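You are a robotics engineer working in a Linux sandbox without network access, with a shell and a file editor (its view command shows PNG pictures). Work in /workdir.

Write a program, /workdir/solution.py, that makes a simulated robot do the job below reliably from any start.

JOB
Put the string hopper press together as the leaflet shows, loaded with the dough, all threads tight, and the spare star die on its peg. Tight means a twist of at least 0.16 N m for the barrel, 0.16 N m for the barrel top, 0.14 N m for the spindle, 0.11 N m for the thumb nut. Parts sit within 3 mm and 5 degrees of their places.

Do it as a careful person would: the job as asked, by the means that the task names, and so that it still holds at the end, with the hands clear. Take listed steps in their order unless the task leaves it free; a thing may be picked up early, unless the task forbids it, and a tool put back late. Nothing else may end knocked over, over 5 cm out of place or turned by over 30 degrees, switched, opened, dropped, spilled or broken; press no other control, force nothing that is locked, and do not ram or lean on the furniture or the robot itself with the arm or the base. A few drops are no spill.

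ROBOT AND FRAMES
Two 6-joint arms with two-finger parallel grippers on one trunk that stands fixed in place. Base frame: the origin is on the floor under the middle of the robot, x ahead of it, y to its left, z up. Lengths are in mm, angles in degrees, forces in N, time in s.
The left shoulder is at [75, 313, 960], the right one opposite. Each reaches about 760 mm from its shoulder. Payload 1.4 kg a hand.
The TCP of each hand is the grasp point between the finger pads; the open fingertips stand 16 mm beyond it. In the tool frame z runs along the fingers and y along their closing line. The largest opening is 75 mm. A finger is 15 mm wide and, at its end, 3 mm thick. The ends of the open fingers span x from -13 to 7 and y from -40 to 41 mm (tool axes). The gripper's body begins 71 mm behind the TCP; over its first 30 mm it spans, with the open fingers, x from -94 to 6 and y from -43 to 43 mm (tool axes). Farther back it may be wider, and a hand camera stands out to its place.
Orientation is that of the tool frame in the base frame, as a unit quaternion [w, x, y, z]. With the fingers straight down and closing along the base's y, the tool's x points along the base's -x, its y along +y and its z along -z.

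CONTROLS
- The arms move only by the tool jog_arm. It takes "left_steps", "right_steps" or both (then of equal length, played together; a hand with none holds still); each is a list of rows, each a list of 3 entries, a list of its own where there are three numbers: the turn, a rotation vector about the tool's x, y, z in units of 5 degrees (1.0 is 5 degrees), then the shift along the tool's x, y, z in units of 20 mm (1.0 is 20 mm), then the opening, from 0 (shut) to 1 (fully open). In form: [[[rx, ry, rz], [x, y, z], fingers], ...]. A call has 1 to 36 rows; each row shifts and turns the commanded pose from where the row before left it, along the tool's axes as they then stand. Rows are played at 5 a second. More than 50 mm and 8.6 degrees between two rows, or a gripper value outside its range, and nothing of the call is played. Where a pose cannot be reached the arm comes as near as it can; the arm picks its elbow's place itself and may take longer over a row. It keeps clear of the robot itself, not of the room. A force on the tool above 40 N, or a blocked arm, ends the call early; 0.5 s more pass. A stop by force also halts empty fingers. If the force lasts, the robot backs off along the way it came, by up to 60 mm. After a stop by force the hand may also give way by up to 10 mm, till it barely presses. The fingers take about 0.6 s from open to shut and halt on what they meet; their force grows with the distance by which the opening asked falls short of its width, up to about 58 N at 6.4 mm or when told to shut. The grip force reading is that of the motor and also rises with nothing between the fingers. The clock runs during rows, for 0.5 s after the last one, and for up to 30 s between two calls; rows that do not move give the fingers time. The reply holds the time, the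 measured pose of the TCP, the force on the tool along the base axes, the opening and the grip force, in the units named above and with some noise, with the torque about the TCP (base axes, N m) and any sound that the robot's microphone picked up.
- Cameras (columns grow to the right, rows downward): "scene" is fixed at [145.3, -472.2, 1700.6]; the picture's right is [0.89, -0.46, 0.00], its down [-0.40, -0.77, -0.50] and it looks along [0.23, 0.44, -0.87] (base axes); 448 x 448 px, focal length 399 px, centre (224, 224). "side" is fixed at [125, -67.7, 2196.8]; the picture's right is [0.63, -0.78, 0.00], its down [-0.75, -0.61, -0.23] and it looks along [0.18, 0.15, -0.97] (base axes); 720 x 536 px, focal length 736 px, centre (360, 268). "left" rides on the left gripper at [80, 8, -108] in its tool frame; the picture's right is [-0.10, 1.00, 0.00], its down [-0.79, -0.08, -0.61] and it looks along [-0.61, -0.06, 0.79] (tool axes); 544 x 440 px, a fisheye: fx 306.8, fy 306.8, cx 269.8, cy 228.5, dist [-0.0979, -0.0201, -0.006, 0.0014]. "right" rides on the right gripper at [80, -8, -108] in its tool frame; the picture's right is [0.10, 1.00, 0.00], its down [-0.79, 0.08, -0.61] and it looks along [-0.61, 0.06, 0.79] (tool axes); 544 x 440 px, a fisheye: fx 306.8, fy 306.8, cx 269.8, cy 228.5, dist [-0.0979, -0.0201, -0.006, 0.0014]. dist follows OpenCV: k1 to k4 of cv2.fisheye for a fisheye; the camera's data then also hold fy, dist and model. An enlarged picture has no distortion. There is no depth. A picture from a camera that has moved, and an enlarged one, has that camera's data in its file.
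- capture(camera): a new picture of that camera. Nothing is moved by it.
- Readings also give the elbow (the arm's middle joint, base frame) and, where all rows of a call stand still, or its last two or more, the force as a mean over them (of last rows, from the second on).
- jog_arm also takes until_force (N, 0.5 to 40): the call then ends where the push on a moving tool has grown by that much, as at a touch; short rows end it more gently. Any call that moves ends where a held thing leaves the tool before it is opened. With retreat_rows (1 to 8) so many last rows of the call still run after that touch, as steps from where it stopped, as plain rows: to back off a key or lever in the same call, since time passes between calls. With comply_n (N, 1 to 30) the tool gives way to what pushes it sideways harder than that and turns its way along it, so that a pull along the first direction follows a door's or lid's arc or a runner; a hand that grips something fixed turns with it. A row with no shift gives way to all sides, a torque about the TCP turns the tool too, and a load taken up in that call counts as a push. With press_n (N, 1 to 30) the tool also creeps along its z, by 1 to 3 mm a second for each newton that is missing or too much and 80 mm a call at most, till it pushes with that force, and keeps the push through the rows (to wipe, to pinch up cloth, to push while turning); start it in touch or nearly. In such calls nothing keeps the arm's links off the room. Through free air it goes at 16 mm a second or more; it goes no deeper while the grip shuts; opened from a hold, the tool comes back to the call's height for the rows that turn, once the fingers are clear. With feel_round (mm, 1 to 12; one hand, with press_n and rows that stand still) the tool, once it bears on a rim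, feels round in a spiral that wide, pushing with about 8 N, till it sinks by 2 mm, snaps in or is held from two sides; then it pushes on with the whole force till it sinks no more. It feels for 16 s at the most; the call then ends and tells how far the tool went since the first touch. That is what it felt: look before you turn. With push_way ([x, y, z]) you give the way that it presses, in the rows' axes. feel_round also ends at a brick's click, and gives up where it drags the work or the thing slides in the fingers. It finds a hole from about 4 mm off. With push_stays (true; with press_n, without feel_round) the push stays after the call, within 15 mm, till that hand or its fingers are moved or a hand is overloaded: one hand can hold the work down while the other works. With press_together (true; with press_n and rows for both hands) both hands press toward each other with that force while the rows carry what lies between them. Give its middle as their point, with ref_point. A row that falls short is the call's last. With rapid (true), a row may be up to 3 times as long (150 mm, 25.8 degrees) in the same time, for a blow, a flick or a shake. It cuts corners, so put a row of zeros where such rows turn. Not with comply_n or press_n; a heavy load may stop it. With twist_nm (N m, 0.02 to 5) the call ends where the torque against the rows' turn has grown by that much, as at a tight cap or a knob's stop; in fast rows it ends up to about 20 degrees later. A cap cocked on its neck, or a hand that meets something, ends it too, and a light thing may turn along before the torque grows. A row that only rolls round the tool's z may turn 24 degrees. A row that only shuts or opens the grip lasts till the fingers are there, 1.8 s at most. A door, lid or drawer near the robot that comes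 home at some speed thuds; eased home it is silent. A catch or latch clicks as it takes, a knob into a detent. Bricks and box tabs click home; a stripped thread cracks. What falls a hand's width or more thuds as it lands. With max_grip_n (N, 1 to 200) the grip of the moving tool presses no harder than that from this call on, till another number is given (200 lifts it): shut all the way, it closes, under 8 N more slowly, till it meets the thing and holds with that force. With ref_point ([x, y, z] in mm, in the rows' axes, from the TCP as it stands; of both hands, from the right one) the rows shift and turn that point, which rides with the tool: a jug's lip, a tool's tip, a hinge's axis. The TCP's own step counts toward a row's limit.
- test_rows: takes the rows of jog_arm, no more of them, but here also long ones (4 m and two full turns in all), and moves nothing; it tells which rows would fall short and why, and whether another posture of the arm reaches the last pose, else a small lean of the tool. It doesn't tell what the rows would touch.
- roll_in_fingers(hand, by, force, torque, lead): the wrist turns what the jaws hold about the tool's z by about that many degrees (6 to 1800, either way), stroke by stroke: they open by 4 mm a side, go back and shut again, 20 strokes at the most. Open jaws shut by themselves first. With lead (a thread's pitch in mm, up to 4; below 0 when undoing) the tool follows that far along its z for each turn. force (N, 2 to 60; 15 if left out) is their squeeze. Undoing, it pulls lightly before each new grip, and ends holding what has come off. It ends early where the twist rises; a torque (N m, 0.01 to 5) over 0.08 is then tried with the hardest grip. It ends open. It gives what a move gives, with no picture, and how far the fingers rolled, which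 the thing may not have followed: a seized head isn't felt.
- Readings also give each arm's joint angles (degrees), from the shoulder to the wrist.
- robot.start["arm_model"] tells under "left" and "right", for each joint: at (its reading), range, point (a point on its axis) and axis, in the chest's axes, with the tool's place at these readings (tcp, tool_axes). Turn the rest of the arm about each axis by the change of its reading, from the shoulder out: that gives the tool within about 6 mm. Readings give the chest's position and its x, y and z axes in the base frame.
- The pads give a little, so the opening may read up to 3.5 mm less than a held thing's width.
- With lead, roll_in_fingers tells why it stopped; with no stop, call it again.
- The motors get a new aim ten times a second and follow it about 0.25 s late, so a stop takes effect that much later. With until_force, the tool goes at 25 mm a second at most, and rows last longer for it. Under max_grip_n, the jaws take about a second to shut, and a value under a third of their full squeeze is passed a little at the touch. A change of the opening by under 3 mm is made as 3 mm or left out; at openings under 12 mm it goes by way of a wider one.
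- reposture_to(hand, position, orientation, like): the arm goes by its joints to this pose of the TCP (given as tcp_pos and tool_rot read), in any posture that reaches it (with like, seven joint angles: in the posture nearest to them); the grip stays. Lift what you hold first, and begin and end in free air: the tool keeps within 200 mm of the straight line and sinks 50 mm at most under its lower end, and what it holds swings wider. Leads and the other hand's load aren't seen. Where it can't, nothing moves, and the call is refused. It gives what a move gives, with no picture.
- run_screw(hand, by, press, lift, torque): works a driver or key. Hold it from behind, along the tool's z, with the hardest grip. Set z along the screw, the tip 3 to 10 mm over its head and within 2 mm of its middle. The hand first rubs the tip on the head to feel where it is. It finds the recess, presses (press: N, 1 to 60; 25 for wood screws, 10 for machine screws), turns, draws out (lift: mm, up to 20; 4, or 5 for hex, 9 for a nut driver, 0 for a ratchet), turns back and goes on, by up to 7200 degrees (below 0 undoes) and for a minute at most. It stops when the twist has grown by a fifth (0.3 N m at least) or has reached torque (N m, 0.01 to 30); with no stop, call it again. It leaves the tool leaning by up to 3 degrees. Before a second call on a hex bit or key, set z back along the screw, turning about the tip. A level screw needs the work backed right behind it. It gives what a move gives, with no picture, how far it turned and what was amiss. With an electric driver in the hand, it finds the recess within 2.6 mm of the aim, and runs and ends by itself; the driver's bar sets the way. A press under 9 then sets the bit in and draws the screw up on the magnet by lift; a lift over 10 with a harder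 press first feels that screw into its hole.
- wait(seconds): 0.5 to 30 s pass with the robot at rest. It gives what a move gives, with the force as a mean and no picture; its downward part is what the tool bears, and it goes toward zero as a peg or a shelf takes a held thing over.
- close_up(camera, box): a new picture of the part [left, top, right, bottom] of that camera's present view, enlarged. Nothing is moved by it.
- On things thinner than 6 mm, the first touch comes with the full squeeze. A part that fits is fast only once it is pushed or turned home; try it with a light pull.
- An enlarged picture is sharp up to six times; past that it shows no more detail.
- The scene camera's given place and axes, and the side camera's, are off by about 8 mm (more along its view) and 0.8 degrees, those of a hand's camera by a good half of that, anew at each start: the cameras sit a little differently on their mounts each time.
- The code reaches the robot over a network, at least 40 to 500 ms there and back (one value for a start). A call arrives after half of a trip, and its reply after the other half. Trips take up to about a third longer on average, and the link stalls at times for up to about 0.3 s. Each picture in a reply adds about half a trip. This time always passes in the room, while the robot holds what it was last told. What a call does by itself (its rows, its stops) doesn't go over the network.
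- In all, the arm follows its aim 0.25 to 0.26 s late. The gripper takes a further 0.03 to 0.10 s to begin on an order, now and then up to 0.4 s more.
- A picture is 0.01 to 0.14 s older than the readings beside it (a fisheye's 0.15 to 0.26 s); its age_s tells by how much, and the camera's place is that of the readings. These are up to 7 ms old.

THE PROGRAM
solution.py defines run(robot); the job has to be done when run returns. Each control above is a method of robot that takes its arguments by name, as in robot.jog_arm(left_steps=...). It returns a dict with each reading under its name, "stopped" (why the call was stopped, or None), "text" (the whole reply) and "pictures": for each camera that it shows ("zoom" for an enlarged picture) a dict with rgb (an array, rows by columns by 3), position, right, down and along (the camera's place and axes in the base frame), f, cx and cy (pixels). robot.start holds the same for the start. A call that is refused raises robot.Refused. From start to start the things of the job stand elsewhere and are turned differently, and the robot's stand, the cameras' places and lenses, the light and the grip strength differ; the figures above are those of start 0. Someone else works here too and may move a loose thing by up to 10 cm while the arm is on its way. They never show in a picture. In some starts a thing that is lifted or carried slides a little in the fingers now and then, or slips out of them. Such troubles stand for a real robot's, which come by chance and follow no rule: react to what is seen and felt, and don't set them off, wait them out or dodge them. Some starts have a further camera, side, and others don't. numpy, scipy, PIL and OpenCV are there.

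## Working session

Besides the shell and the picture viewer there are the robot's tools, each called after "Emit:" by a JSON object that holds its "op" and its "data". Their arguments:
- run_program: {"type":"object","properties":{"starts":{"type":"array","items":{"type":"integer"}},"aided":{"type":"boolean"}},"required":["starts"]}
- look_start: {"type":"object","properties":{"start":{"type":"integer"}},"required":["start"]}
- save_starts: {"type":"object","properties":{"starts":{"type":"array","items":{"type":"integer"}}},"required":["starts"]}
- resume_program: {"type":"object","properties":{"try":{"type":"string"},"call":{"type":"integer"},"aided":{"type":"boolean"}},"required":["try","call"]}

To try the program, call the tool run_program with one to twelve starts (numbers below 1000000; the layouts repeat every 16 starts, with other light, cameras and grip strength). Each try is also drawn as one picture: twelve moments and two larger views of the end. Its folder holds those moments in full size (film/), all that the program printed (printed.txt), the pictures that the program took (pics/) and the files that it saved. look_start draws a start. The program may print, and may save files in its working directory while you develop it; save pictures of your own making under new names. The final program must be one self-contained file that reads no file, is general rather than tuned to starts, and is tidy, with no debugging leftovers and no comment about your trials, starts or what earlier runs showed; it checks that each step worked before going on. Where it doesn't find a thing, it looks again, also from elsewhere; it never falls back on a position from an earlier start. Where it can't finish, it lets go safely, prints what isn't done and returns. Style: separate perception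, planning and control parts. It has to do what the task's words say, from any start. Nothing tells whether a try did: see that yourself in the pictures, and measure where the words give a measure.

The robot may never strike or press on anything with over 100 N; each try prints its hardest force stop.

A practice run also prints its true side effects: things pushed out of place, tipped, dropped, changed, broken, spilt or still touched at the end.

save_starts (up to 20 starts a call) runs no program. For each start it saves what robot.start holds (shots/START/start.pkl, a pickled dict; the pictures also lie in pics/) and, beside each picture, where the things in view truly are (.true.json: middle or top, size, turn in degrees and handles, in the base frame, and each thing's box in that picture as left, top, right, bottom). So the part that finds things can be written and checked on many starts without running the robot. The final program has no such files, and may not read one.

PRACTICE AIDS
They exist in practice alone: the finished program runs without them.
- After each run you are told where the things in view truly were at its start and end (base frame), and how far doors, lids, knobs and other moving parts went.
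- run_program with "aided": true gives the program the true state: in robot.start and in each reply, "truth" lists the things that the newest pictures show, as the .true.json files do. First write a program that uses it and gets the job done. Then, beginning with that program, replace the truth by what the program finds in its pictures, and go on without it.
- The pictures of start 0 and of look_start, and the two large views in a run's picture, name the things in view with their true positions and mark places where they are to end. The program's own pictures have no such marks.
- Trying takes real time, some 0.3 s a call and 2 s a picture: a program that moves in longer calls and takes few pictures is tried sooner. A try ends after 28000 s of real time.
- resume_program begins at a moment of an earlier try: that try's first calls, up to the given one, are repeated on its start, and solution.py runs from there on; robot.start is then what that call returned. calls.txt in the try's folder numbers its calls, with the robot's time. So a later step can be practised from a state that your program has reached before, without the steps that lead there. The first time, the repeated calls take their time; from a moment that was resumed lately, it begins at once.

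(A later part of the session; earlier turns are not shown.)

```bash
cd /workdir; cat src/36_world.py src/32_search.py
```

```text
# How a part may slip in the fingers: by how much it drops, and by how much it pivots.
SLIPS = [(drop, pivot) for pivot in (0, -9, 9, -18, 18) for drop in (0, 7, -7)]


class World:
    """What is known of the table: the press so far, the loose parts, and the bare top."""

    CELL = 5.0

    def __init__(self, reckoner):
        self.reckoner = reckoner
        self.fitted = {}        # the parts in the press, with their poses in the stand's frame
        self.loose = {}         # the other parts, with their poses,
        self.trust = {}         # how sure these are,
        self.sightings = []     # all places where one seemed to be,
        self.refuted = []       # and those where it turned out not to be
        self.homes = {}         # where each part was first taken from
        self.tried = []         # the places and bearings at which a hand has tried the present part
        axes = [np.arange(low, high, self.CELL) for low, high in WORK_AREA]
        self.cells = np.stack(np.meshgrid(*axes, indexing="ij"), -1)
        self.bare = np.zeros(self.cells.shape[:2], bool)

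    @property
    def stand(self):
        return self.reckoner.stand

    @property
    def table(self):
        return self.reckoner.table

    def press(self, without=None, doubted=None):
        """The press as it stands. A doubted part hides what is behind it, but shows no edges."""
        return Group([*STAND.shapes, *(Group(kind.shapes, frame, blank=kind is doubted)
                                       for kind, frame in self.fitted.items()
                                       if kind is not without)], self.stand)

    def others(self, without=None):
        return [waiting(kind, frame) for kind, frame in self.loose.items() if kind is not without]

    def obstacles(self, without=None):
        return [*([] if without is STAND else [self.press(without)]), *self.others(without)]

    def map_bare_table(self, view):
        points = np.c_[self.cells.reshape(-1, 2), np.full(self.bare.size, self.table)]
        green = pick_pixels(view.colour("green"), view.project(points))[:, 0] > 0.6
        steep = unit(view.eye - points)[:, 2] > 0.5
        self.bare |= (green & steep & view.shows(points)).reshape(self.bare.shape)

    def fix_hand(self, arm, view, doubted=None, slide=4.0, guess=None):
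        """Finds the hand's pose against the press from a picture of it. Tells if that worked.

        If the press does not look as expected, it may have slid or turned on the table.
        """
        state, guess = (arm.side, arm.joints, arm.play), self.stand if guess is None else guess

        def fit(start, slide, doubt=False):
            press = self.press(doubted=doubted)
            spread = self.reckoner.sight_model(*state)[1]
            if doubt:
                press.pose, spread = start, spread + np.diag([64, 64, 0, 0, 0, 25])
            return fit_edges(view, press, spread, self.others(), slide, 20 if doubt else 14, start)

        seen = best = fit(self.stand, slide)
        for turn, slide in ((0, 4), (0, 20), (-12, 10), (12, 10), (-24, 10), (24, 10)):
            if best.support < 0.82:
                other = fit(nudged(guess, np.r_[0, 0, 0, UP * turn]), slide, doubt=True)
                best = max(best, other, key=lambda fit: fit.support)
        if best.support > max(seen.support + 0.08, 0.7):
            self.reckoner.allow_for(*state, best.pose)
            seen = fit(best.pose, 0)
        if seen.support > 0.7:
            self.reckoner.take_in(*state, seen)
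            arm.place_view(view)
        return seen.support > 0.7

    def fix_part(self, view, kind, slide=10.0):
        """Finds a loose part's exact pose from a close picture. Tells if it is there."""
        expected = waiting(kind, self.loose[kind])
        rocking = 0.4 if expected.pose[2, 2] == 1 else 4
        turning = 5 if kind.period > 90 or has_fallen(expected.pose) else 0.01
        spread = (slide, slide, 0.6 * slide, rocking, rocking, turning)
        seen = fit_in_depth(view, expected, spread, self.obstacles(kind), slide, 0.85)
        # From close by, polished steel shows the colours of its surroundings.
        coloured = (kind in (PISTON, SPINDLE) or slide < 5
                    or match_colour(view, kind, Group([], seen.pose), 2)[0] > 0.2)
        there = seen.support > (0.55 if coloured else 0.8)
        if there:
            self.loose[kind] = righted(seen.pose)
        return there

    def fix_height(self, view, kind):
        """Checks how far down its thread a part has come. Tells if it stands on the axis."""
        body = Group(kind.shapes, self.stand @ self.fitted[kind])
        seen = fit_edges(view, body, (0.3, 0.3, 3, 0.3, 0.3, 0.01), [self.press(kind)], reach=14)
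        level = seen.pose[2, 3] - self.table
        if seen.support > 0.55 and abs(level - self.fitted[kind][2, 3]) > 0.8:
            self.fitted[kind][2, 3] = level - 0.3
        return seen.support > 0.55

    def find_in_seat(self, view, kind):
        """Where a part lies in or near its seat, or None; and whether it is truly seated."""
        seat = self.stand @ self.fitted[kind]
        if kind is DOUGH:
            return None, self.holds_dough(view)
        spread = (1.5, 1.5, 3, 2, 2, 5 if kind is HANDLE else 0.01)
        body, press = Group(kind.shapes, seat), [self.press(kind)]
        seen = fit_edges(view, body, spread, press, reach=20)
        if seen.support < 0.55:
            seen = fit_in_depth(view, body, (10, 10, 6, 8, 8, spread[5]), press, 15, 0.85)
        if seen.support < 0.55:
            return None, False
        miss, sight = difference(seen.pose, seat), unit(seat[:3, 3] - view.eye)
        return seen.pose, (norm(np.cross(sight, miss[:3])) < 1.8 and abs(sight @ miss[:3]) < 4
                           and norm(miss[3:5]) < kind.rocking)

    def holds_dough(self, view):
        """Whether the dough's top shows deep in the barrel, with bare wall above it."""
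        top, shares = DOUGH.seat[2] + DOUGH.height, []
        for radius, level in ((12, top), (22, top + 9)):
            circle = [radius * heading(angle) + UP * level for angle in range(0, 360, 10)]
            points = apply(self.stand, circle)
            points = points[view.shows(points) & ~self.press(DOUGH).hides(points, view.eye)]
            if len(points) < 4:
                return False
            shares.append(pick_pixels(view.colour("pale"), view.project(points)).mean())
        return shares[0] > 0.5 > shares[1]

    def fix_square(self, view):
        """Finds how the spindle's square is turned, by the bearing of its level edges."""
        frame = fit_edges(view, Group(SPINDLE.shapes[:1], self.stand @ self.fitted[SPINDLE]),
                          (2, 2, 2, 0.3, 0.3, 0.01), slide=3, reach=10).pose
        square, stud = (view.silhouette(Group([disc(*size)], frame))
                        for size in ((6, 71.5, 79), (3.8, 79.5, 95)))
        pixels = np.argwhere(square > stud)[:, ::-1].astype(float)
        slopes = np.stack([view.sample(pixels + step, 1.4) - view.sample(pixels - step, 1.4)
                           for step in np.eye(2)], 1).sum(2)
        here, along = (view.on_level(pixels + step, frame[2, 3] + 76)
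                       for step in (0, unit(slopes[:, ::-1] * (1, -1))))
        bearings = bearing((along - here).T)
        # Upright edges look like level ones that run along the line of sight.
        across = np.abs(wrap(bearings - bearing(frame[:3, 3] - view.eye), 180)) > 30
        weights = np.linalg.norm(slopes, axis=1) * across
        yaw = max(np.arange(0, 90, 0.5),
                  key=lambda yaw: weights @ np.exp(-(wrap(bearings - yaw, 90) / 3.5) ** 2))
        self.fitted[SPINDLE] = upright(*SPINDLE.seat, yaw - yaw_of(self.stand))

    def find_stand(self, *views):
        """Searches pictures for the stand. Returns the pose that it seems to have, or None."""
        press = replace(STAND, shapes=self.press().shapes)
        for view in views:
            score, frame = search_stand(view, press, self.table)
            if score > 0.45:
                return frame
        return None

    def find_parts(self, view, upset=None):
        """Searches a picture for all loose parts, of which one may have fallen over."""
        for old in self.sightings:
            if norm(old.middle - view.eye) < 480 and view.shows(around(old.middle, 30)).all():
                old.score *= 0.7
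        for kind in (kind for kind in PARTS if kind not in self.fitted):
            for score, frame in search(view, kind, self.table, kind is upset):
                far = ramp(norm(frame[:3, 3] - view.eye), 430, 750)
                new = Sighting(kind, righted(frame), score * (1 - 0.6 * far))
                new.score *= 0.6 ** sum(map(new.repeats, self.refuted))
                same = [new, *filter(new.repeats, self.sightings)]
                self.sightings = [other for other in self.sightings if other not in same]
                self.sightings.append(max(same, key=lambda other: other.score))
        self.weigh_sightings()

    def examine(self, view, kind, upset=None):
        """Searches an enlarged picture of where a part seems to be, which bears that out or not."""
        score, frame = max([(0, None), *search(view, kind, self.table, kind is upset)],
                           key=lambda item: item[0])
        if score > SURE:
            self.sightings = [other for other in self.sightings if other.kind is not kind]
            self.sightings.append(Sighting(kind, righted(frame), score))
        else:
            self.refute(kind)
        self.weigh_sightings()

    def weigh_sightings(self):
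        """Settles on the likeliest place for each loose part."""
        press = self.press()
        self.sightings = [other for other in self.sightings if other.score > 0.2
                          and press.distance([other.middle])[0] > min(0.6 * other.kind.radius, 9)]
        chosen = best_reading(self.sightings)
        self.loose = {sighting.kind: sighting.pose for sighting in chosen}
        self.trust = {sighting.kind: sighting.score for sighting in chosen}

    def knows(self, kind):
        return kind in self.loose and self.trust[kind] > SURE

    def refute(self, kind):
        """A part is not where it was thought to be."""
        self.refuted.append(Sighting(kind, self.loose.pop(kind)))
        self.sightings = [other for other in self.sightings if not other.repeats(self.refuted[-1])]

    def remove(self, kind):
        """A part has been taken from the table. Returns where it was."""
        taken = Sighting(kind, self.loose.pop(kind))
        self.sightings = [other for other in self.sightings if not other.excludes(taken)]
        self.homes.setdefault(kind, footing(kind, taken.pose))
        return taken.pose

    def level_places(self, kind):
        """Places on the trays that are known to be level, since parts have stood there."""
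        return [place for other, place in self.homes.items()
                if not other.holder and (other is kind or other.rest == TRAY_FLOOR)]

    def unseat(self, kind, place):
        """A part is not in its seat: it is higher on its thread, lies near by, or is gone."""
        seat = self.fitted.pop(kind)
        if place is not None:
            miss = difference(place, self.stand @ seat)
            if kind.pitch and norm(miss[:2]) < 3 and norm(miss[3:5]) < 6:
                self.fitted[kind] = shifted(seat, UP * miss[2])
            else:
                self.restore(kind, righted(place))

    def restore(self, kind, frame):
        """A part has been set down on the table."""
        self.loose[kind], self.trust[kind] = frame, 1.0
        self.sightings.append(Sighting(kind, frame))


def fit_camera_mount(arm, view):
    """Corrects the camera's place on the hand by where it shows the fingers. Tells if it could."""
    hand, view.screens = view.screens[0], []
    about_camera = carry_twist(view.eye, hand.position)
    spread = about_camera @ np.diag([3, 3, 3, 0.3, 0.3, 0.3]) ** 2 @ about_camera.T
    seen = fit_in_depth(view, hand, spread, (), 12, 0.92)
    if seen.support > 0.8:
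        arm.mount = inverse(seen.pose) @ view.pose
    arm.place_view(view)
    return seen.support > 0.8


def fit_hold(arm, view, obstacles=()):
    """Finds how the part sits in the fingers, also after it has slid. Tells if it could."""
    shapes, tip = view.screens.pop().shapes, apply(arm.tool, FINGERTIP)

    def fit(frame, spread, slide, reach):
        axes = carry_twist(tip, frame[:3, 3]) @ np.kron(np.eye(2), arm.tool[:3, :3])
        covariance = axes @ np.diag(np.square(spread)) @ axes.T
        return fit_edges(view, Group(shapes, frame), covariance, obstacles, slide, reach)

    def merit(seen):
        return seen.support - 0.004 * norm(difference(seen.pose, expected))

    expected = arm.tool @ arm.first_hold
    seen = best = fit(expected, (1.5, 1, 1.5, 1, 2, 2), 3, 14)
    for drop, pivot in SLIPS:
        if merit(best) < 0.85:
            start = turned(shifted(expected, -UP * drop), pivot * arm.tool[:3, 1], tip)
            best = max(best, fit(start, (4, 1.5, 4, 1.5, 5, 2), 6, 20), key=merit)
    if merit(best) > merit(seen) + 0.05:
        seen = fit(best.pose, (4, 1.5, 4, 1.5, 5, 2), 0, 10)
        arm.first_hold = inverse(arm.tool) @ seen.pose
    if seen.support > 0.45:
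        arm.hold = inverse(arm.tool) @ seen.pose
    arm.place_view(view)
    return seen.support > 0.45


def righted(frame):
    """The pose set quite upright if it leans no more than may be a fault of the fit."""
    return upright(*frame[:3, 3], yaw_of(frame)) if norm(lean_of(frame)) < 5 else frame


def around(point, radius):
    """Points that span a ball, for a picture to take in."""
    return point + radius * np.vstack([np.eye(3), -np.eye(3)])


# ======================================================================
# Perception: searching a picture for a part
# ======================================================================

WORK_AREA = ((120.0, 800.0), (-560.0, 640.0))       # what the arms can reach of the table
CLOSE = 2.0     # pixels for a millimetre, from which a part's edges alone tell what it is
SURE = 0.5      # the score over which a sighting needs no other to bear it out


def in_work_area(point):
    return all(low < value < high for value, (low, high) in zip(point, WORK_AREA))


def waiting(kind, frame):
    """The part as it waits to be taken."""
    holder = () if has_fallen(frame) else kind.holder
    return Group([*kind.shapes, Group(holder, blank=True)], frame)


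def match_colour(view, kind, body, reach=0):
    """Slides the part's silhouette by up to reach pixels to where its colour fills it and ends.

    Returns a score of at most 1, and the shift.
    """
    patch = () if has_fallen(body.pose) else kind.patch
    shape = view.silhouette(Group(patch or kind.shapes, body.pose))
    left, top, width, height = cv2.boundingRect(shape)
    rim = max(2, int(0.12 * np.sqrt(shape.sum())))
    if not 12 < shape.sum() < 0.5 * shape.size:
        return 0.0, np.zeros(2)
    pad = rim + reach

    def window(image, margin):
        image = cv2.copyMakeBorder(image, pad, pad, pad, pad, cv2.BORDER_CONSTANT, value=0)
        return image[top + pad - margin:top + pad + height + margin,
                     left + pad - margin:left + pad + width + margin].astype(np.float32)

    inner = window(shape, rim)
    brush = cv2.getStructuringElement(cv2.MORPH_ELLIPSE, (2 * rim + 1, 2 * rim + 1))
    outer = cv2.dilate(inner, brush) - inner
    seen = window(1 - view.blind, pad)
    colour = window(view.colour(*kind.colours), pad) * seen
    filled, spilt = (cv2.matchTemplate(colour, mask, cv2.TM_CCORR) / np.maximum(
        cv2.matchTemplate(seen, mask, cv2.TM_CCORR), 0.75 * mask.sum()) for mask in (inner, outer))
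    _, score, _, place = cv2.minMaxLoc(filled - spilt)
    return score, np.array(place, float) - reach


def colour_candidates(view, kind, table, lean=0):
    """Poses at which patches of the part's colour could be the part, the likeliest first."""
    mask = (view.colour(kind.colours[0]) * (1 - view.blind) > 0.5).astype(np.uint8)
    mask = cv2.morphologyEx(mask, cv2.MORPH_CLOSE, np.ones((3, 3)))
    _, _, stats, middles = cv2.connectedComponentsWithStats(mask)
    lying, found = pose(turn=(0, lean, 0)), []
    share = 0.2 if kind.name == STAND.name else 0.5 if lean else 0.7
    core = apply(lying, UP * kind.height * share)       # where the patch's middle lies on it
    level = table + core[2] + (TRAY_FLOOR - footing(kind, lying)[2] if lean else kind.rest)
    period = 360 if lean % 180 else kind.period
    for (_, _, width, height, area), middle in zip(stats[1:], middles[1:]):
        spot = view.on_level(middle, level)[0]
        size = view.scale(spot) * kind.radius
        largest = 3 * size + 60 * view.scale(spot)
        if not in_work_area(spot) or not 0.1 * size < np.sqrt(area) < largest:
            continue
        tried = []
        for yaw in np.arange(0, period, 12) if period > 90 else [0]:
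            place = spot
            for reach in (int(max(width / 2, height / 2, size)), 3, 0):
                frame = upright(*place, yaw) @ shifted(lying, -core)
                if reach:
                    score, shift = match_colour(view, kind, Group([], frame), reach)
                    place = view.on_level(view.project(place) + shift, level)[0]
                if score < 0.2:
                    break
            tried.append((score, frame))
        found += sorted(tried, key=lambda item: -item[0])[:3]
    return [frame for score, frame in sorted(found, key=lambda item: -item[0]) if score > 0.25]


def rate_sighting(view, kind, frame):
    """How well edges and colour bear out that the part is at this pose, from 0 to 1."""
    body = waiting(kind, frame)
    colour = match_colour(view, kind, body, 1)[0]
    if view.scale(body.position) > CLOSE:
        return Outline(view, body, view.screens).support() * ramp(colour, 0, 0.5)
    score = Outline(view, body, view.screens).support(1.2) * colour
    if kind.pierced is not None and not has_fallen(frame):
        middle, beside = (view.sample(view.project(apply(frame, points))).mean(1) for points in (
            [UP * kind.height], [UP * kind.height + 0.6 * kind.grip.width / 2 * heading(angle)
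                                 for angle in range(0, 360, 45)]))
        dark = ramp(np.median(beside) - middle[0], 10, 30)
        score *= 0.5 + 0.5 * (dark if kind.pierced else 1 - dark)
    return max(score, 0)


def search(view, kind, table, upset=False):
    """Poses at which a loose part may be, each after its score. If upset, it may lie anyhow."""
    found, rocking = [], 8 if upset else 0.5
    for lean in (0, *kind.leans) if upset else (0,):
        spread = (15, 15, 5, rocking, rocking, 10 if lean or kind.period > 90 else 0.01)
        frames = colour_candidates(view, kind, table, lean)[:4]
        if lean % 180:      # its colour hardly tells which way round a lying part is
            frames += [turned(frame, UP * 180, footing(kind, frame)) for frame in frames[:2]]
        for frame in frames:
            reach = 20 if view.scale(frame[:3, 3]) > CLOSE else 5
            frame = fit_edges(view, waiting(kind, frame), spread, reach=reach).pose
            found.append((rate_sighting(view, kind, frame) * (0.92 if lean else 1), frame))
    return found


def search_stand(view, kind, table):
    """The score and the pose of the likeliest stand, with the camera's pose known only roughly.

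    Its plate is first laid on the outline of the red patch, and then tried both ways round.
    """
    spread, patch, best = (25, 25, 22, 3.5, 3.5, 10), view.stencil(*kind.colours), (0.0, None)
    half_turn = turned(np.eye(4), UP * 180, np.array([PLATE[0], 0, 0]))
    for frame in colour_candidates(view, kind, table)[:6]:
        plate = Group([kind.shapes[0], Group(kind.shapes[1:], blank=True)], frame)
        for flip in (np.eye(4), half_turn):
            plate.pose = frame = frame @ flip
            for _ in range(2):
                frame = fit_edges(patch, plate, spread, reach=20, start=frame).pose
            seen = fit_edges(view, waiting(kind, plate.pose), spread, reach=10, start=frame).pose
            best = max(best, (rate_sighting(view, kind, seen), seen), key=lambda item: item[0])
            if best[0] > 0.65:
                return best
    return best


@dataclass(eq=False)
class Sighting:
    """A place where a part seems to be."""

    kind: Kind
    pose: np.ndarray
    score: float = 1.0

    @property
    def middle(self):
        return apply(self.pose, UP * self.kind.height / 2)

    def repeats(self, other):
        return self.kind is other.kind and norm(self.middle - other.middle) < 20

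    def covers(self, point):
        return waiting(self.kind, self.pose).distance([point])[0] < 5

    def excludes(self, other):
        """Whether the two cannot both be right."""
        room = max(25, 0.75 * (min(self.kind.radius, 31) + min(other.kind.radius, 31)))
        return (self.kind is other.kind or norm((self.middle - other.middle)[:2]) < room
                or self.covers(other.middle) or other.covers(self.middle))


def best_reading(sightings):
    """The sightings that go together and are the surest as a whole."""
    if not sightings:
        return []
    one = np.eye(len(sightings))
    rivals = [one[i] + one[j] for i, a in enumerate(sightings) for j, b in enumerate(sightings[:i])
              if a.excludes(b)]
    chosen = milp([-sighting.score ** 3 for sighting in sightings], integrality=1,
                  constraints=LinearConstraint([*one, *rivals], ub=1)).x
    return [sighting for sighting, share in zip(sightings, chosen) if share > 0.5]
```

```bash
cd /workdir; cat src/20_models.py; cat dev/hooks.py; cat dev/x63.py; cat dev/full.py
```

```text
# ======================================================================
# The kit and the robot. Each part has its own frame, with z up from its underside.
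# ======================================================================

FULL_GAP = 75.0
PLATE = (-25.0, 183.6, 135.6, 30.0)     # middle along x, length, width, corner radius
PEG_X = -89.1                           # the stand's frame lies on the axis of its ring
RING_WIDTH, RING_TOP = 54.0, 82.0
TRAY_FLOOR = 4.0
SQUARE_MOUTH = 241.5                    # the handle's height when it meets the spindle's square


@dataclass
class Grip:
    """How the fingers hold a part."""

    width: float                # the part's width there,
    height: float               # the height of the fingertips on it,
    leeway: float = 2.0         # and how far that may be off
    squeeze: float = 40.0
    bite: float = 9.0           # how much less than the width the fingers are asked for
    floor: float = 0.0          # the height of what lies under the fingertips

    @property
    def opening(self):
        return min(self.width + 22, FULL_GAP)

    def height_at(self, tilt):
        """The fingertips' height with the hand tilted, so that their low corners stay clear."""
        return max(self.height, self.floor + 1 + 6 * np.sin(np.radians(tilt)))


@dataclass(eq=False)
class Kind:
    """What is known of a part beforehand."""

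    name: str
    shapes: list
    colours: tuple              # the colour classes that it shows
    height: float
    radius: float
    grip: Grip                  # for carrying it
    twirl: Grip = None          # for turning it down its thread
    waist: Grip = None          # for taking it when it has fallen over
    leans: tuple = ()           # the angles at which it may come to rest after a fall
    tilt: float = 10.0          # the tilt of the hand that suits it best
    weight: float = 0.0
    period: float = 0.0         # the turn after which it looks the same; 0 if it is round
    rest: float = TRAY_FLOOR    # the height over the table at which it waits
    holder: tuple = ()          # shapes that stay behind when it is taken
    patch: tuple = ()           # the shapes that show its colour, if not all do
    pierced: bool = None        # whether the middle of its top is a hole, if that tells it apart
    seat: tuple = (0, 0, 0)     # its place in the stand's frame
    mouth: float = 0.0          # the height of its underside when it first meets the press,
    play: float = 0.8           # how far aside it may be there,
    release: float = 0.0        # and the height at which it is let go or its thread begins
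    rocking: float = 3.5        # how far it may lean in its seat
    pitch: float = 0.0
    tight: float = 0.0          # the twist in N m that it needs


def stand_shapes():
    x, length, width, corner = PLATE
    levels = ((2.0, 1.4), (3.4, 0.0), (10.3, 0.0), (11.7, 1.4))
    plate = [c for z, cut in levels
             for c in slab(x, 0, z, length - 2 * cut, width - 2 * cut, corner - cut)]
    shapes = [
        Block(plate, crease=60),
        Turned([(20.4, 61), (36.03, 61), (36.03, 70), (27.02, 70), (27.02, 81.15), (26.4, 82),
                (24.8, 82), (24.1, 81.3), (24.1, 79), (20.4, 79), (20.4, 70)], plain=(5, 7)),
        Turned([(0, 11.7), (13, 11.7), (13, 19.8), (2.7, 19.8), (2.7, 27.8), (1.45, 29.9),
                (0, 29.9)], pose((PEG_X, 0, 0)))]
    for out in map(heading, (0, 120, 240)):
        shapes += [rod(out * 55.85 + UP * 18, out * 54.4 + UP * 38, 4.2),
                   rod(out * 52.6 + UP * 46, out * 38.7 + UP * 60, 4.2),
                   Turned([(0, 11.7), (7.9, 11.7), (5.95, 16.7), (0, 16.7)], pose(out * 56.1))]
    return shapes


def handle_shapes():
    shapes = [box((-11, 11), (-10.8, 10.8), (0, 7.7)), Lines(slab(0, 0, 7.7, 9.9, 9.9, 0))]
    rounding = [(3.9 * (1 - np.sin(a)), 3.9 * (1 - np.cos(a))) for a in np.radians((0, 30, 60, 90))]
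    for side in (-1, 1):
        wood = [c for rise, cut in rounding for z in (rise, 15 - rise)
                for c in slab(41 * side, 0, z, 42 - 2 * cut, 17.8 - 2 * cut, 3.9 - cut, 3)]
        shapes += [Block(wood, crease=89), box((11 * side, 20 * side), (-7, 7), (1.2, 6.7))]
    return shapes


STAND = Kind(
    "stand", stand_shapes(), ("red", "brass"), RING_TOP, 130, Grip(RING_WIDTH, 76.5, squeeze=50),
    period=360, rest=0)
STAR_DIE = Kind(
    "star die", [disc(23.5, 0, 3)], ("pale",), 3, 23.5, Grip(47, -2.5, 1.5, 20, floor=-10),
    leans=(22,), weight=0.3, rest=14, pierced=True, seat=(PEG_X, 0, 19.8), mouth=29.9, release=21)
BRASS_DIE = Kind(
    "brass die", [disc(23.5, 0.45, 2.55)], ("brass",), 3, 23.5, Grip(47, -1.3, 1, 20, floor=-10),
    leans=(22,), tilt=0, weight=0.3, rest=14, seat=(0, 0, 79), mouth=82, release=82, rocking=1.8)
BARREL = Kind(
    "barrel",
    [Turned([(27.5, 0), (30.55, 0), (30.55, 15.1), (26.5, 18.4), (26.5, 80.8), (25.2, 82),
             (22.45, 82), (22.45, 12), (27.5, 12)], plain=(5,))],
    ("brass",), 82, 31, Grip(53.2, 52, 4), Grip(53.2, 52, 4), waist=Grip(53.2, 46), leans=(93.5,),
    weight=3.3, seat=(0, 0, 70), mouth=82, release=76, pitch=2, tight=0.16)
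DOUGH = Kind(
    "dough",
    [Turned([(0, 0), (18.7, 0), (20.7, 2), (20.7, 51), (18.7, 54), (0, 54)], plain=(1, 3))],
    ("pale",), 54, 20.7, Grip(41.4, 41, 3.5, squeeze=1.8, bite=41.4),
    waist=Grip(41.4, 27, squeeze=1.8, bite=41.4), leans=(90,),
    weight=0.8, pierced=False, seat=(0, 0, 82), mouth=152, release=125)
PISTON = Kind(
    "piston",
    [Turned([(0, 0), (20.1, 0), (21.5, 1.4), (21.5, 8), (8, 8), (8, 24), (0, 24)], plain=(1,))],
    ("pale",), 24, 21.5, Grip(16, 13, 2.5, 30, floor=8), waist=Grip(43, 4.7), leans=(130,),
    weight=0.5, pierced=False, seat=(0, 0, 136), mouth=152, release=138)
TOP = Kind(
    "barrel top",
    [Turned([(27, 0), (30, 0), (30, 20), (26, 24), (11, 24), (11, 36), (6.5, 36), (5.3, 34.8),
             (5.3, 10), (27, 10)], plain=(7, 8, 9))],
    ("brass",), 36, 30, Grip(22, 27, 1.5, 45, floor=24.5), Grip(60, 7, 2.5),
    waist=Grip(60, 10), leans=(90, 141, 180),
    weight=1.8, seat=(0, 0, 142), mouth=152, release=148, pitch=2, tight=0.16)
SPINDLE = Kind(
    "spindle",
    [Turned([(0, 0), (3.7, 0), (4.95, 1.3), (4.95, 60), (11.95, 60), (11.95, 72), (2.92, 72),
             (2.92, 89), (2, 90.3), (0, 90.3)], plain=(1, 3, 6, 7)),
     Block([*slab(0, 0, 72, 8.56, 8.56, 0.6, 1), *slab(0, 0, 78.9, 8.56, 8.56, 0.6, 1),
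            *slab(0, 0, 79.5, 7.36, 7.36, 0)], crease=30)],
    ("pale",), 90, 12, Grip(24, 60), Grip(24, 60, squeeze=55), waist=Grip(24, 66), leans=(83,),
    weight=0.8, period=90, holder=(Turned([(6.2, 0), (11, 0), (11, 22), (6.2, 22)]),),
    patch=(Turned([(0, 60), (12, 60), (12, 72), (4, 72), (3, 90), (0, 90)]),),
    seat=(0, 0, 162), mouth=178, play=1.4, release=174, pitch=3, tight=0.14)
HANDLE = Kind(
    "cross handle", handle_shapes(), ("wood", "pale"), 15, 63, Grip(21.6, 2, 1.2),
    weight=0.6, period=180, seat=(0, 0, 234), mouth=252.3, release=235.5)
NUT = Kind(
    "thumb nut", [Turned([(0, 0), (11, 0), (11, 20), (6, 24), (0, 24)])],
    ("brass",), 24, 11, Grip(22, 14, 1.5, 45), Grip(22, 13, 1.5, 60),
    waist=Grip(22, 10), leans=(90,),
    weight=0.5, seat=(0, 0, 242), mouth=252.3, release=248, pitch=1, tight=0.11)
PARTS = (STAR_DIE, BRASS_DIE, BARREL, DOUGH, PISTON, TOP, SPINDLE, HANDLE, NUT)


def has_fallen(frame):
    return frame[2, 2] < 0.7


def footing(kind, frame):
    """The point under a part's middle at the height of its lowest corner."""
    corners = np.vstack(Group(kind.shapes, frame).hulls())
    return np.r_[(corners.min(0) + corners.max(0))[:2] / 2, corners[:, 2].min()]


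@cache
def held_shapes(kind, gap):
    """A part's shapes between fingers that close along its y. The dough gives in the grip."""
    if kind is not DOUGH:
        return kind.shapes
    squash = np.clip(gap / kind.grip.width, 0.7, 1)
    ring = np.array([heading(angle) for angle in np.arange(0, 360, 7.5)]) * (1, squash, 0)
    corners = np.vstack([ring * r + UP * z for r, z in kind.shapes[0].profile if r])
    return [Block(corners, crease=30)]


FINGERTIP = np.array([0.6, 0.0, 16.0])      # the middle between the fingers' ends, in tool axes
FINGER_FRONT = 6.55
# Cuts through a finger: z, back edge inside and outside, thickness in front and at the back.
FINGER_CUTS = ((16.0, -5.3, -5.3, 2.96, 2.96), (-10.65, -28.1, -28.1, 7.14, 7.04),
               (-32.0, -42.7, -48.7, 15.6, 14.65), (-50.0, -96.0, -96.0, 23.0, 18.0),
               (-60.0, -96.0, -96.0, 23.0, 18.0))
# Balls (x, y, z, radius) round the gripper's body, its camera and the wrist.
HAND_BALLS = np.array([(x, y, -80, 22) for x in (-80, -45, -10) for y in (-42, -14, 14, 42)]
                      + [(88, y, -120, 26) for y in (-12, 12)] + [(45, 0, -135, 28)]
                      + [(-44, 0, z, 48) for z in (-130, -170, -210, -240)], float)
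TRUNK = box((-80, 160), (-390, 390), (0, 900))      # with the shelf that the arms stand on


def finger_cut(index, gap, side):
    z, inner_back, outer_back, front, back = FINGER_CUTS[index]
    y = gap / 2 + 0.0246 * (FINGERTIP[2] - z)
    return np.array([(FINGER_FRONT, side * y, z), (inner_back, side * y, z),
                     (outer_back, side * (y + back), z), (FINGER_FRONT, side * (y + front), z)])


def hand_shapes(gap):
    """The gripper as its camera sees it; only the fingers' ends are modelled closely."""
    seams = [cut[0] for cut in FINGER_CUTS[1:]]
    pieces = [[Block(np.vstack([finger_cut(i + end, gap, side) for end in (0, 1)]), 170, seams)
               for side in (-1, 1)] for i in range(len(FINGER_CUTS) - 1)]
    body = box((-100, 12), (-66, 66), (-200, -56))
    return [*pieces[0], *pieces[1], Group([*pieces[2], *pieces[3], body], blank=True)]


@cache
def hand_balls(gap):
    """Balls (x, y, z, radius) that cover the hand's surface, in tool axes."""
    points = []
    for side in (-1, 1):
        for i, rows in enumerate((6, 3, 3)):
            for share in np.arange(rows + (i == 2)) / rows:
                cut = (1 - share) * finger_cut(i, gap, side) + share * finger_cut(i + 1, gap, side)
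                for a, b in (cut[:2], cut[2:]):
                    points += list(np.linspace(a, b, 2 + int(norm(a - b) / 9)))
    return np.vstack([np.c_[points, np.zeros(len(points))], HAND_BALLS])


# ---------------- dev hooks (never part of the final program)
import pickle,time,os,traceback,json
RAW=open('raw.log','w',buffering=1)
np.set_printoptions(precision=2,suppress=True,linewidth=170)
LOG=open('dev.log','w',buffering=1);CALLS=[0];PIC=[0];T0=time.time();LAST={};SAVE_RAW=False
def log(*a): print('[%d]'%CALLS[0],*a,file=LOG)
def say(*a): log(*a);print(*a)
class Counting:
    def __init__(s,robot): s._r=robot;s.start=robot.start;s.Refused=robot.Refused
    def __getattr__(s,n):
        f=getattr(s._r,n)
        def g(**k):
            r=f(**k);CALLS[0]+=1;LAST[n]=r
            for t in r.get('truth',[]) if isinstance(r.get('truth'),list) else []: LAST['T'+t['name']]=t
            extra=[l for l in r['text'].split('\n') if not l.startswith(('clock','left_','right_','chest','left joints','right joints','truth'))]
            if n not in('capture','close_up') and (r.get('stopped') or extra): log('TEXT',n,r.get('stopped'),extra)
            return r
        return g
def overlay(view,bodies):
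    im=view.rgb[...,::-1].copy()
    for b in bodies:
        o=Outline(view,b,[x for x in [*view.screens,*bodies] if x is not b])
        if len(o)<1: continue
        _,px,n=o.place();way,w=o.offsets(3)
        for p,a,b in zip(px,way,w):
            cv2.circle(im,tuple(np.round(p*16).astype(int)),12,(255,255,0) if b>0 and abs(a)<1.5 else (255,0,255),-1,cv2.LINE_AA,4)
    return im[::-1,::-1].copy()
_fit=fit_edges
def fit_edges(view,expected,spread,obstacles=(),slide=0.0,reach=8.0,start=None):
    r=_fit(view,expected,spread,obstacles,slide,reach,start)
    import sys
    who=sys._getframe(1).f_code.co_name
    if who=='fit': who=sys._getframe(2).f_code.co_name
    if who!='search':
        if not hasattr(view,'n'): view.n=CALLS[0];view.drawn=[]
        view.drawn=[d for d in view.drawn if d[0]!=who]+[(who,Group(expected.shapes,r.pose))]
        sc=view.screens;view.screens=sc[:1];im=overlay(view,[d[1] for d in view.drawn]);view.screens=sc
        cv2.imwrite('v%04d.jpg'%view.n,im.astype(np.uint8),[1,92])
        log('fit',who,'sup %.2f'%r.support,'d',difference(r.pose,expected.pose),'sd',np.diag(r.covariance)**.5)
    return r
_note=Arm.note
def note(s,reply):
    j0=s.joints;_note(s,reply);import sys
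    f=sys._getframe(2);who=f.f_code.co_name+'<'+f.f_back.f_code.co_name
    if sys._getframe(1).f_code.co_name=='look':
        who='LOOK'
    log(s.side[0],who,'t%.0f'%reply['clock'],'tip',apply(s.tool,FINGERTIP).round(1),'lag',s.order-s.ease,'mv',s.joints-j0,'b',s.bias.round(1),'gap',s.gap,reply[s.side+'_grip_force'],'f',np.array(reply.get(s.side+'_mean force',reply[s.side+'_contact_force'])).round(1),'m',reply[s.side+'_moment'])
    RAW.write(json.dumps([CALLS[0],s.side,who,reply[s.side+'_joint angles'],reply[s.side+'_tcp_pos'],reply[s.side+'_tool_rot'],s.order.round(3).tolist(),s.joints.round(3).tolist()])+'\n')
Arm.note=note
KINDS={k.name:k for k in (STAND,*PARTS)}
ARMKEYS=('grip','first_hold','mount','joints','order','gap','asked_gap','play','hold','lens','source','mishaps','bias')
def dump(job,name):
    w=job.world;r=w.reckoner
    d=dict(calls=CALLS[0],homes={k.name:v for k,v in w.homes.items()},sightings=[(x.kind.name,x.pose,x.score) for x in w.sightings],trust={k.name:v for k,v in w.trust.items()},working=job.working.side,middle=job.middle,parked=[a.side for a in job.parked],rk=(r.errors,r.covariance,r.stand),fitted={k.name:v for k,v in w.fitted.items()},loose={k.name:v for k,v in w.loose.items()},bare=w.bare,
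      arms={h:({k:(a.grip and vars(a.grip)) if k=='grip' else getattr(a,k) for k in ARMKEYS},a.held and a.held.name) for h,a in job.arms.items()},start={k:v for k,v in job.robot.start.items() if k!='truth'})
    pickle.dump(d,open(name+'.pkl','wb'));log('CHECKPOINT',name,CALLS[0],'real %.0fs'%(time.time()-T0))
def restore(robot,path):
    d=pickle.load(open(path,'rb'));robot=Counting(robot);robot.start=d['start'];job=Job(robot);w=job.world;r=w.reckoner;CALLS[0]=d['calls']
    r.errors,r.covariance,r.stand=d['rk'];w.fitted={KINDS[k]:v for k,v in d['fitted'].items()};w.loose={KINDS[k]:v for k,v in d['loose'].items()};w.bare=d['bare']
    w.trust={k:d.get('trust',{}).get(k.name,.6) for k in PARTS}
    w.sightings=[Sighting(KINDS[k],p,c) for k,p,c in d.get('sightings',())]
    job.working=job.arms[d.get('working','right')];job.middle=d.get('middle',0);job.parked={job.arms[s] for s in d.get('parked',())}
    for h,(a,held) in d['arms'].items():
        for k,v in a.items():
            if k in ARMKEYS: setattr(job.arms[h],k,v)
        job.arms[h].held=held and KINDS[held];job.arms[h].grip=Grip(**a['grip']) if a.get('grip') else held and KINDS[held].grip
    w.homes={KINDS[k]:v for k,v in d.get('homes',{}).items()}
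    return job
TRUE={'stand':'press stand','dough':'dough roll'}
def true(kind):
    t=LAST.get('T'+TRUE.get(kind.name,kind.name));return t and (t['centre'],t['foot_top_z'],t['yaw'],t['tilt'])
def guarded(f):
    def run(robot):
        try: f(robot)
        except Exception: say(*[f"{f.name}:{f.lineno}" for f in traceback.extract_tb(__import__("sys").exc_info()[2])],traceback.format_exc().splitlines()[-1][:200])
    return run
def rel(kind):
    t=true(kind);s=true(STAND)
    if not t or not s: return 'no truth'
    ring=np.array(s[0][:2])+25*heading(s[2])[:2];seat=ring+kind.seat[0]*heading(s[2])[:2]
    return 'off %s z %d yaw %d tilt %d stand %s %d'%((np.array(t[0][:2])-seat).round(),t[1][0]-720,wrap(t[2]-s[2]),t[3],ring.round(),s[2])
_look=Arm.look;_place=Arm.place_view;JOB=[];RECS=open('looks.pkl','wb')
def record(s,v):
    if not JOB: return
    w=JOB[0].world
    pickle.dump(dict(n=CALLS[0],side=s.side,f=v.f,centre=v.centre,position=list(v.read),pose=v.pose,tool=s.tool,gap=s.gap,held=s.held and s.held.name,hold=s.hold,stand=w.stand,
      fitted={k.name:x for k,x in w.fitted.items()},loose={k.name:x for k,x in w.loose.items()},truth={k[1:]:t for k,t in LAST.items() if k[0]=='T'}),RECS);RECS.flush()
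_vinit=View.__init__
def vinit(s,picture,frame=None): _vinit(s,picture,frame);s.read=picture['position']
View.__init__=vinit
def place(s,v): _place(s,v);record(s,v);return v
Arm.place_view=place
_jinit=Job.__init__
def jinit(s,robot): _jinit(s,robot);JOB[:]=[s]
Job.__init__=jinit
def watch(name):
    f=getattr(Job,name)
    def g(s,*a,**k):
        kind=next((x for x in a if isinstance(x,Kind)),None) or next((x.held for x in a if isinstance(x,Arm)),None)
        try: r=f(s,*a,**k)
        except Trouble as t:
            log('TROUBLE',name,kind and kind.name,t,kind and true(kind));raise
        log('WATCH',name,kind and kind.name,'est z %.1f'%s.world.fitted[kind][2,3] if kind in s.world.fitted else '',kind and rel(kind),r if isinstance(r,(bool,float)) else '')
        if name in('fit','prepare','draw_stand_near','take','place'): dump(s,'cp%04d_%s_%s'%(CALLS[0],name,kind.name.split()[-1] if kind else ''))
        return r
    setattr(Job,name,g)
for _n in ('prepare','draw_stand_near','locate','take','bring','put_in','start_thread','place','confirm','see_thread','tighten','screw_home','fit','step_back','put_back','drag_stand','learn_arm'): watch(_n)
_fp=World.find_parts
def fp(s,v,u=None):
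    _fp(s,v,u);log('CLAIMS',*['%s %.2f(%d)'%(k.name,s.trust[k],norm(f[:2,3]-true(k)[0][:2]) if true(k) else -1) for k,f in s.loose.items()])
World.find_parts=fp
_ex=World.examine
def ex(s,v,k,u=None):
    _ex(s,v,k,u);f=s.loose.get(k)
    log('CLAIMS examine',k.name,f is not None and '%.2f lean %d bearing %d at %s'%(s.trust[k],norm(lean_of(f)),bearing(f[:3,2]),footing(k,f).round()),true(k))
    if f is not None: cv2.imwrite('v%04d.jpg'%CALLS[0],overlay(v,[Group(k.shapes,f)]))
World.examine=ex
_run=run
_pr=plan_righting
def plan_righting(w,arms,kind):
    r=_pr(w,arms,kind);(a,yaw,tilt),(place,fy,ft)=r;f=w.loose[kind];l=lean_toward(f,yaw)
    log('WATCH plan_righting',kind.name,a.side,'lean %d grasp %d %d'%(l,wrap(yaw-outward(a,f[:3,3])),tilt),'release',place.round(),round(wrap(fy-outward(a,place))),ft,'left %d'%(tilt+l-ft));return r
def topple(job,kind,turn=85,drop=3,side=1,place=None):
    """dev only: lays a part over, or (turn=0) sets it on the tray floor"""
    w=job.world;f=w.loose[kind];arm=job.arms[TRAYS[kind]]
    t0=45 if turn else 10
    c,yaw=rate_grasp(w,arm,kind,rate_yaws(arm,f[:3,3]),t0)
    while yaw is None: t0+=5 if not turn else -5;c,yaw=rate_grasp(w,arm,kind,rate_yaws(arm,f[:3,3]),t0)
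    job.take(kind,arm,yaw,t0)
    w.loose[kind]=pose(turn=(0,90,0)) if kind.waist else np.eye(4)
    opts=release_options(w,arm,kind) if place is None else None;del w.loose[kind]
    if place is None:
        c,(p,y,t)=min(opts,key=lambda o:0.3*o[0]+abs(t0-turn-o[1][2])+5*(np.sign(wrap(o[1][1]-outward(arm,o[1][0])))!=side))
    else: p,y,t=np.array([*place,w.table+4]),outward(arm,np.array([*place,0])),t0-turn
    arm.source=(p+UP*drop,y,t);job.put_back(arm);job.park(arm);arm.look()
    log('WATCH toppled',kind.name,t0,t,p.round(),true(kind))
@guarded
def run(robot):
    job=restore(robot,'/workdir/runs/062_start36/cp0094_take_die.pkl');w=job.world
    arm=job.arms['left'];arm.held=None;arm.asked_gap=69;arm.note(job.robot.wait(seconds=0.5));arm.bias*=0;arm.order=arm.joints.copy();arm.renew_order()
    try:
        for k in PARTS[:3]:
            w.tried.clear();job.persist('to fit the '+k.name,job.fit,k)
    except (Trouble,robot.Refused) as t: say('Stopped',t)
    job.withdraw();say('calls',CALLS[0])
@guarded
def run(robot):
    _run(Counting(robot));say('calls',CALLS[0],'real %.0fs'%(time.time()-T0))
```

```bash
cd /workdir; cat src/50_arm.py
```

```text
# ======================================================================
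# Control: one arm with its hand and camera
# ======================================================================

ROW_SHIFT, ROW_TURN, MOST_ROWS = 48.0, 8.4, 36
# The joints trail their orders: by their friction (degrees), and by their load (N m a degree).
FRICTION = np.array([0.3, 0.75, 0.6, 0.45, 0.4, 0.38])
STIFFNESS = np.array([1.4, 1.4, 1.4, 0.175, 0.175, 0.175])
SHOULDER, WRIST = 1, [3, 4]
JOINT_PACE = 6.0        # degrees a row that a joint can keep up with
WARNINGS = ("out of reach", "leant on something")
JOINT_NOISE, TOOL_NOISE = 0.04, np.array([0.07, 0.07, 0.07, 0.06, 0.06, 0.06])


def tool_reading(reply, side):
    w, x, y, z = reply[f"{side}_tool_rot"]
    return pose(reply[f"{side}_tcp_pos"], Rotation.from_quat((x, y, z, w)).as_matrix())


def check(stopped):
    if stopped:
        raise Trouble(f"a move was stopped: {stopped}")


class Arm:
    """Drives an arm by joint angles as they read, and knows where that puts its hand."""

    def __init__(self, robot, side, reckoner):
        self.robot, self.side, self.reckoner = robot, side, reckoner
        self.chain = reckoner.chains[side]
        self.lens = robot.start["pictures"][side]
        self.mount = inverse(tool_reading(robot.start, side)) @ camera_pose(self.lens)
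        self.given_eye = self.mount[:3, 3]
        self.joints = self.read_joints(robot.start)
        self.order = self.joints.copy()
        self.gap = self.asked_gap = min(robot.start[f"{side}_finger_gap"], FULL_GAP)
        self.play, self.twist = np.zeros(6), 0.0
        self.bias = np.zeros(6)                 # the lead that the joints need near this posture
        self.held = self.grip = None            # the part in the hand, and how it is gripped
        self.first_hold = self.hold = None      # its pose in tool axes, as taken and as last seen
        self.source = None                      # the place, bearing and tilt for setting it down
        self.mishaps = 0                        # how often it has failed to go in since

    # Where the hand is

    def read_joints(self, reply):
        """The joint angles, made finer by the reading of the tool's pose."""
        joints = np.array(reply[f"{self.side}_joint angles"], float)[self.chain.used]
        tool, rates, _ = self.chain.forward(joints)
        miss = difference(tool_reading(reply, self.side), tool)
        spread = rates @ rates.T + np.diag(TOOL_NOISE / JOINT_NOISE) ** 2
        return joints + rates.T @ np.linalg.solve(spread, miss)

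    def forward(self, joints):
        return self.reckoner.forward(self.side, joints, self.play)

    @property
    def tool(self):
        return self.forward(self.joints)[0]

    @property
    def foot(self):
        return self.chain.points[0]

    def load(self):
        """The held part where it is now."""
        return Group(held_shapes(self.held, round(self.gap, 1)), self.tool @ self.hold)

    def lead(self, joints, force=(0, 0, 0)):
        """How far the orders must lead the joints to bear the held part and to exert a force."""
        levers = np.degrees(self.chain.forward(joints)[1][:3]) / 1000
        weight = self.held.weight if self.held else 0.0
        return (force + UP * weight) @ levers / STIFFNESS + self.bias

    @property
    def ease(self):
        """The orders under which the joints stay where they are, with no strain."""
        return self.joints + self.lead(self.joints)

    def ways_since(self, joints):
        """Which way each joint has moved from these angles, if it has."""
        return np.sign(self.joints - joints) * (np.abs(self.joints - joints) > 0.2)

    def learn_bias(self, ways):
        """Learns from how far the joints, having gone these ways, rest short of their orders."""
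        surplus = self.order - self.ease - 0.85 * FRICTION * np.sign(ways)
        self.bias = np.clip(self.bias + 0.25 * surplus * np.abs(ways), -1.2, 1.2)

    # Its camera

    def place_view(self, view):
        view.pose = self.tool @ self.mount
        view.screens = [Group(hand_shapes(self.gap), self.tool)]
        if self.held:
            view.screens.append(self.load())
        return view

    def frame(self, points):
        """The box in the camera's picture that takes in these points, if enlarging it pays."""
        lens = View(self.lens, self.tool @ self.mount)
        size = (lens.width, lens.height)
        pixels = np.clip(lens.project(points), 0, size)
        half = max(np.ptp(pixels, axis=0).max() / 2, 45)
        middle = (pixels.min(0) + pixels.max(0)) / 2
        if half < 150 and norm(middle - lens.centre) + half < 270:
            return [int(c) for c in np.clip([middle - half, middle + half], 0, size).ravel()]
        return None

    def look(self, points=None):
        """The camera's whole picture, or an enlarged one of these points, with the arm at rest."""
        for _ in range(3):
            corners = None if points is None else self.frame(points)
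            if corners:
                view = View(self.robot.close_up(camera=self.side, box=corners)["pictures"]["zoom"])
            else:
                view = View(self.robot.capture(camera=self.side)["pictures"][self.side])
            if norm(apply(self.chain.forward(self.joints)[0], self.given_eye) - view.eye) < 2.5:
                break
            before = self.joints
            self.note(self.robot.wait(seconds=0.5))
            if np.abs(self.joints - before).max() < 0.1:
                break
        return self.place_view(view)

    # Its motions

    def rows_between(self, last, order):
        """The rows from one joint order to the next, each after the order that it ends at."""
        step = inverse(self.chain.forward(last)[0]) @ self.chain.forward(order)[0]
        turn, shift = rotation_vector(step), step[:3, 3]
        if norm(shift) > ROW_SHIFT or norm(turn) > ROW_TURN:
            middle = (last + order) / 2
            return self.rows_between(last, middle) + self.rows_between(middle, order)
        return [(order, [(turn / 5).tolist(), (shift / 20).tolist(), self.asked_gap / FULL_GAP])]

    def send(self, orders, rest=2, **options):
        """Plays joint orders, a row each, and then rests. Returns why it was stopped, if so."""
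        orders = np.clip([*orders, *[orders[-1]] * rest], self.chain.low + 3, self.chain.high - 3)
        rows = [row for last, order in zip([self.order, *orders], orders)
                for row in self.rows_between(last, order)]
        while rows:
            batch, rows = rows[:MOST_ROWS], rows[MOST_ROWS:]
            steps = {f"{self.side}_steps": [row for _, row in batch]}
            reply = self.robot.jog_arm(**steps, **options)
            self.order = batch[-1][0]
            self.note(reply)
            if reply["stopped"]:
                self.order = self.joints.copy()
            stopped = reply["stopped"] or next((w for w in WARNINGS if w in reply["text"]), None)
            if stopped:
                self.renew_order()
                return stopped
        return None

    def renew_order(self):
        """Sets the robot's aim to where the arm is.

        Rows only change the aim, so it is known less well after a stop or after many of them.
        """
        order = self.ease
        tool = self.chain.forward(order)[0]
        x, y, z, w = Rotation.from_matrix(tool[:3, :3]).as_quat()
        like = np.zeros(7)
        like[self.chain.used] = order
        with suppress(self.robot.Refused):
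            reply = self.robot.reposture_to(hand=self.side, position=tool[:3, 3].tolist(),
                                            orientation=[w, x, y, z], like=like.tolist())
            self.order = order
            self.note(reply)

    def note(self, reply):
        before, self.joints = self.joints, self.read_joints(reply)
        self.gap = reply[f"{self.side}_finger_gap"]
        self.twist = reply[f"{self.side}_moment"][2]
        moved = self.joints - before
        pull = np.tanh((self.order - self.ease) / 0.15)
        self.play += (pull - self.play) * ramp(np.abs(moved), 0.1, 0.4)
        self.bias *= np.exp(-np.abs(moved).max() / 40)
        self.reckoner.note_motion(self.side, np.abs(moved).max())

    def follow(self, path, speed=35.0, turning=7.0):
        """Goes through these joint angles, leading the joints by what friction holds back.

        speed and turning are the most for one row.
        """
        path = np.array([self.joints, *path])
        tools = [self.chain.forward(joints)[0] for joints in path]
        steps = np.array([difference(b, a) for a, b in zip(tools, tools[1:])])
        lengths = np.max([np.linalg.norm(steps[:, :3], axis=1) / speed,
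                          np.linalg.norm(steps[:, 3:], axis=1) / turning,
                          np.abs(np.diff(path, axis=0)).max(1) / JOINT_PACE], 0) + 1e-6
        ends = np.r_[0, np.cumsum(lengths)]
        count = int(ends[-1]) + 3
        pace = np.minimum(np.minimum(np.arange(count) + 1, count - np.arange(count)), 3)
        marks = np.cumsum(pace) / pace.sum() * ends[-1]
        legs = np.diff(path, axis=0)[np.clip(np.searchsorted(ends, marks) - 1, 0, len(steps) - 1)]
        ways = np.tanh(legs / 0.4)
        stations = np.array([np.interp(marks, ends, column) for column in path.T]).T
        leads = np.array([self.lead(joints) for joints in stations])
        check(self.send(stations + leads + FRICTION * ways))
        self.learn_bias(ways[-1])

    def pull(self, path, force):
        """Drags what is gripped through these joint angles; force is a first guess of the drag.

        Ends early if the thing begins to creep out of the fingers.
        """
        strain = self.lead(self.joints, force) + FRICTION * np.tanh((path[0] - self.joints) / 0.4)
        widest = self.gap
        for joints in path:
            stopped = self.send(np.linspace(self.order, joints + strain, 3)[1:], rest=1)
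            widest = max(widest, self.gap)
            if stopped or self.gap < widest - 0.9:
                break
            strain = strain + 0.6 * (joints - self.joints)
        self.send(np.linspace(self.order, self.ease, 4)[1:])

    def relax(self):
        """Takes the strain off the joints, so that they stay where they are."""
        if self.gap > self.asked_gap + 2:
            self.send([self.ease], rest=0)
        else:
            self.renew_order()

    def miss(self, goal, tip):
        """The twist that brings a point of the hand (tool axes) to where a goal pose puts it."""
        tool = self.tool
        return carry_twist(tool[:3, 3], apply(tool, tip)) @ difference(goal, tool)

    def rates(self, tip):
        """The twist of a point of the hand (tool axes) for a degree of each joint."""
        tool, rates = self.forward(self.joints)[:2]
        return carry_twist(tool[:3, 3], apply(tool, tip)) @ rates

    def correction(self, goal, tip, across, height, lean):
        """The change of as few joints as will bring a point of the hand near enough to its goal."""
        miss, rates, change = self.miss(goal, tip), self.rates(tip), np.zeros(6)
        if norm(miss[:2]) > 5 + across or abs(miss[2]) > 4 + height or norm(miss[3:]) > lean:
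            change = np.linalg.solve(rates, miss)
        elif abs(miss[2]) > height:
            change[[SHOULDER, *WRIST]] = np.linalg.solve(rates[:3, [SHOULDER, *WRIST]], miss[:3])
        elif norm(miss[:2]) > across:
            change[WRIST] = np.linalg.solve(rates[:2, WRIST], miss[:2])
        return change / max(np.abs(change).max() / JOINT_PACE, 1)

    def settle(self, goal, tip, across=0.5, height=1.5, lean=1.5, rounds=12):
        """Brings a point of the hand to its goal in small steps.

        A joint that sticks is led further each time.
        """
        extra, last = np.zeros(6), np.ones(6)
        for count in range(rounds + 1):
            change = self.correction(goal, tip, across, height, lean)
            if count == rounds or not change.any():
                break
            way = np.sign(change) * (np.abs(change) > 0.15 * min(across, 1))
            extra, before = extra * (way == last), self.joints
            order = self.ease + change * np.abs(way) + way * (0.7 * FRICTION + extra)
            check(self.send([np.where((way == 0) & (last == 0), self.order, order)], rest=1))
            self.learn_bias(self.ways_since(before))
            stuck = np.abs(self.joints - before) < 0.5 * np.abs(change)
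            extra, last = (extra + np.maximum(0.3 * FRICTION, 0.15)) * stuck, way
        if count:
            before = self.joints
            self.relax()
            self.learn_bias(self.ways_since(before))

    def sinking(self, tip):
        """How a point of the hand moves for a millimetre's descent by the shoulder alone, and
        the degrees which that takes."""
        way = self.rates(tip)[:3, SHOULDER]
        return way / -way[2], 1 / -way[2]

    def sink(self, depth):
        """Lowers the hand by the shoulder alone: the other joints stick, so it stays in line."""
        turn = depth * self.sinking(FINGERTIP)[1]
        first, last = self.ease, self.ease
        last[SHOULDER] += turn + np.sign(turn) * FRICTION[SHOULDER]
        return self.send(np.linspace(first, last, 2 + int(norm(last - first) / 0.25)))

    def swing(self, tools, push=0.0, **options):
        """Goes through poses that lie a row apart, bearing down with a force."""
        path = [self.joints]
        for tool in tools:
            path.append(reach(self, tool, path[-1], margin=0.5))
            if path[-1] is None:
                raise Trouble("a pose is out of reach")
        ways = np.tanh(np.diff(path[1:], axis=0) / 0.4)
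        return self.send([joints + self.lead(joints, -UP * push) + FRICTION * way
                          for joints, way in zip(path[2:], ways)], **options)

    def set_gap(self, gap, squeeze=None):
        self.asked_gap = float(np.clip(gap, 0, FULL_GAP))
        self.send([self.order], **({"max_grip_n": squeeze} if squeeze else {}))

    def close(self, grip):
        """Closes the fingers on a part. Tells if they feel it."""
        self.grip = grip
        self.set_gap(grip.width - grip.bite, grip.squeeze)
        return self.feels()

    def take_hold(self, kind, frame):
        """Notes that the fingers have closed on a part at this pose, which centres it."""
        frame = inverse(self.tool) @ frame
        axis = unit(frame[:3, 2] * (1, 0, 1))
        hold = pose(frame[:3, 3], np.c_[np.cross((0, 1, 0), axis), (0, 1, 0), axis])
        hold[1, 3] = 0
        self.held, self.hold, self.first_hold, self.mishaps = kind, hold, hold, 0

    def feels(self):
        return self.asked_gap + 2 < self.gap < self.grip.width + 2.5
```

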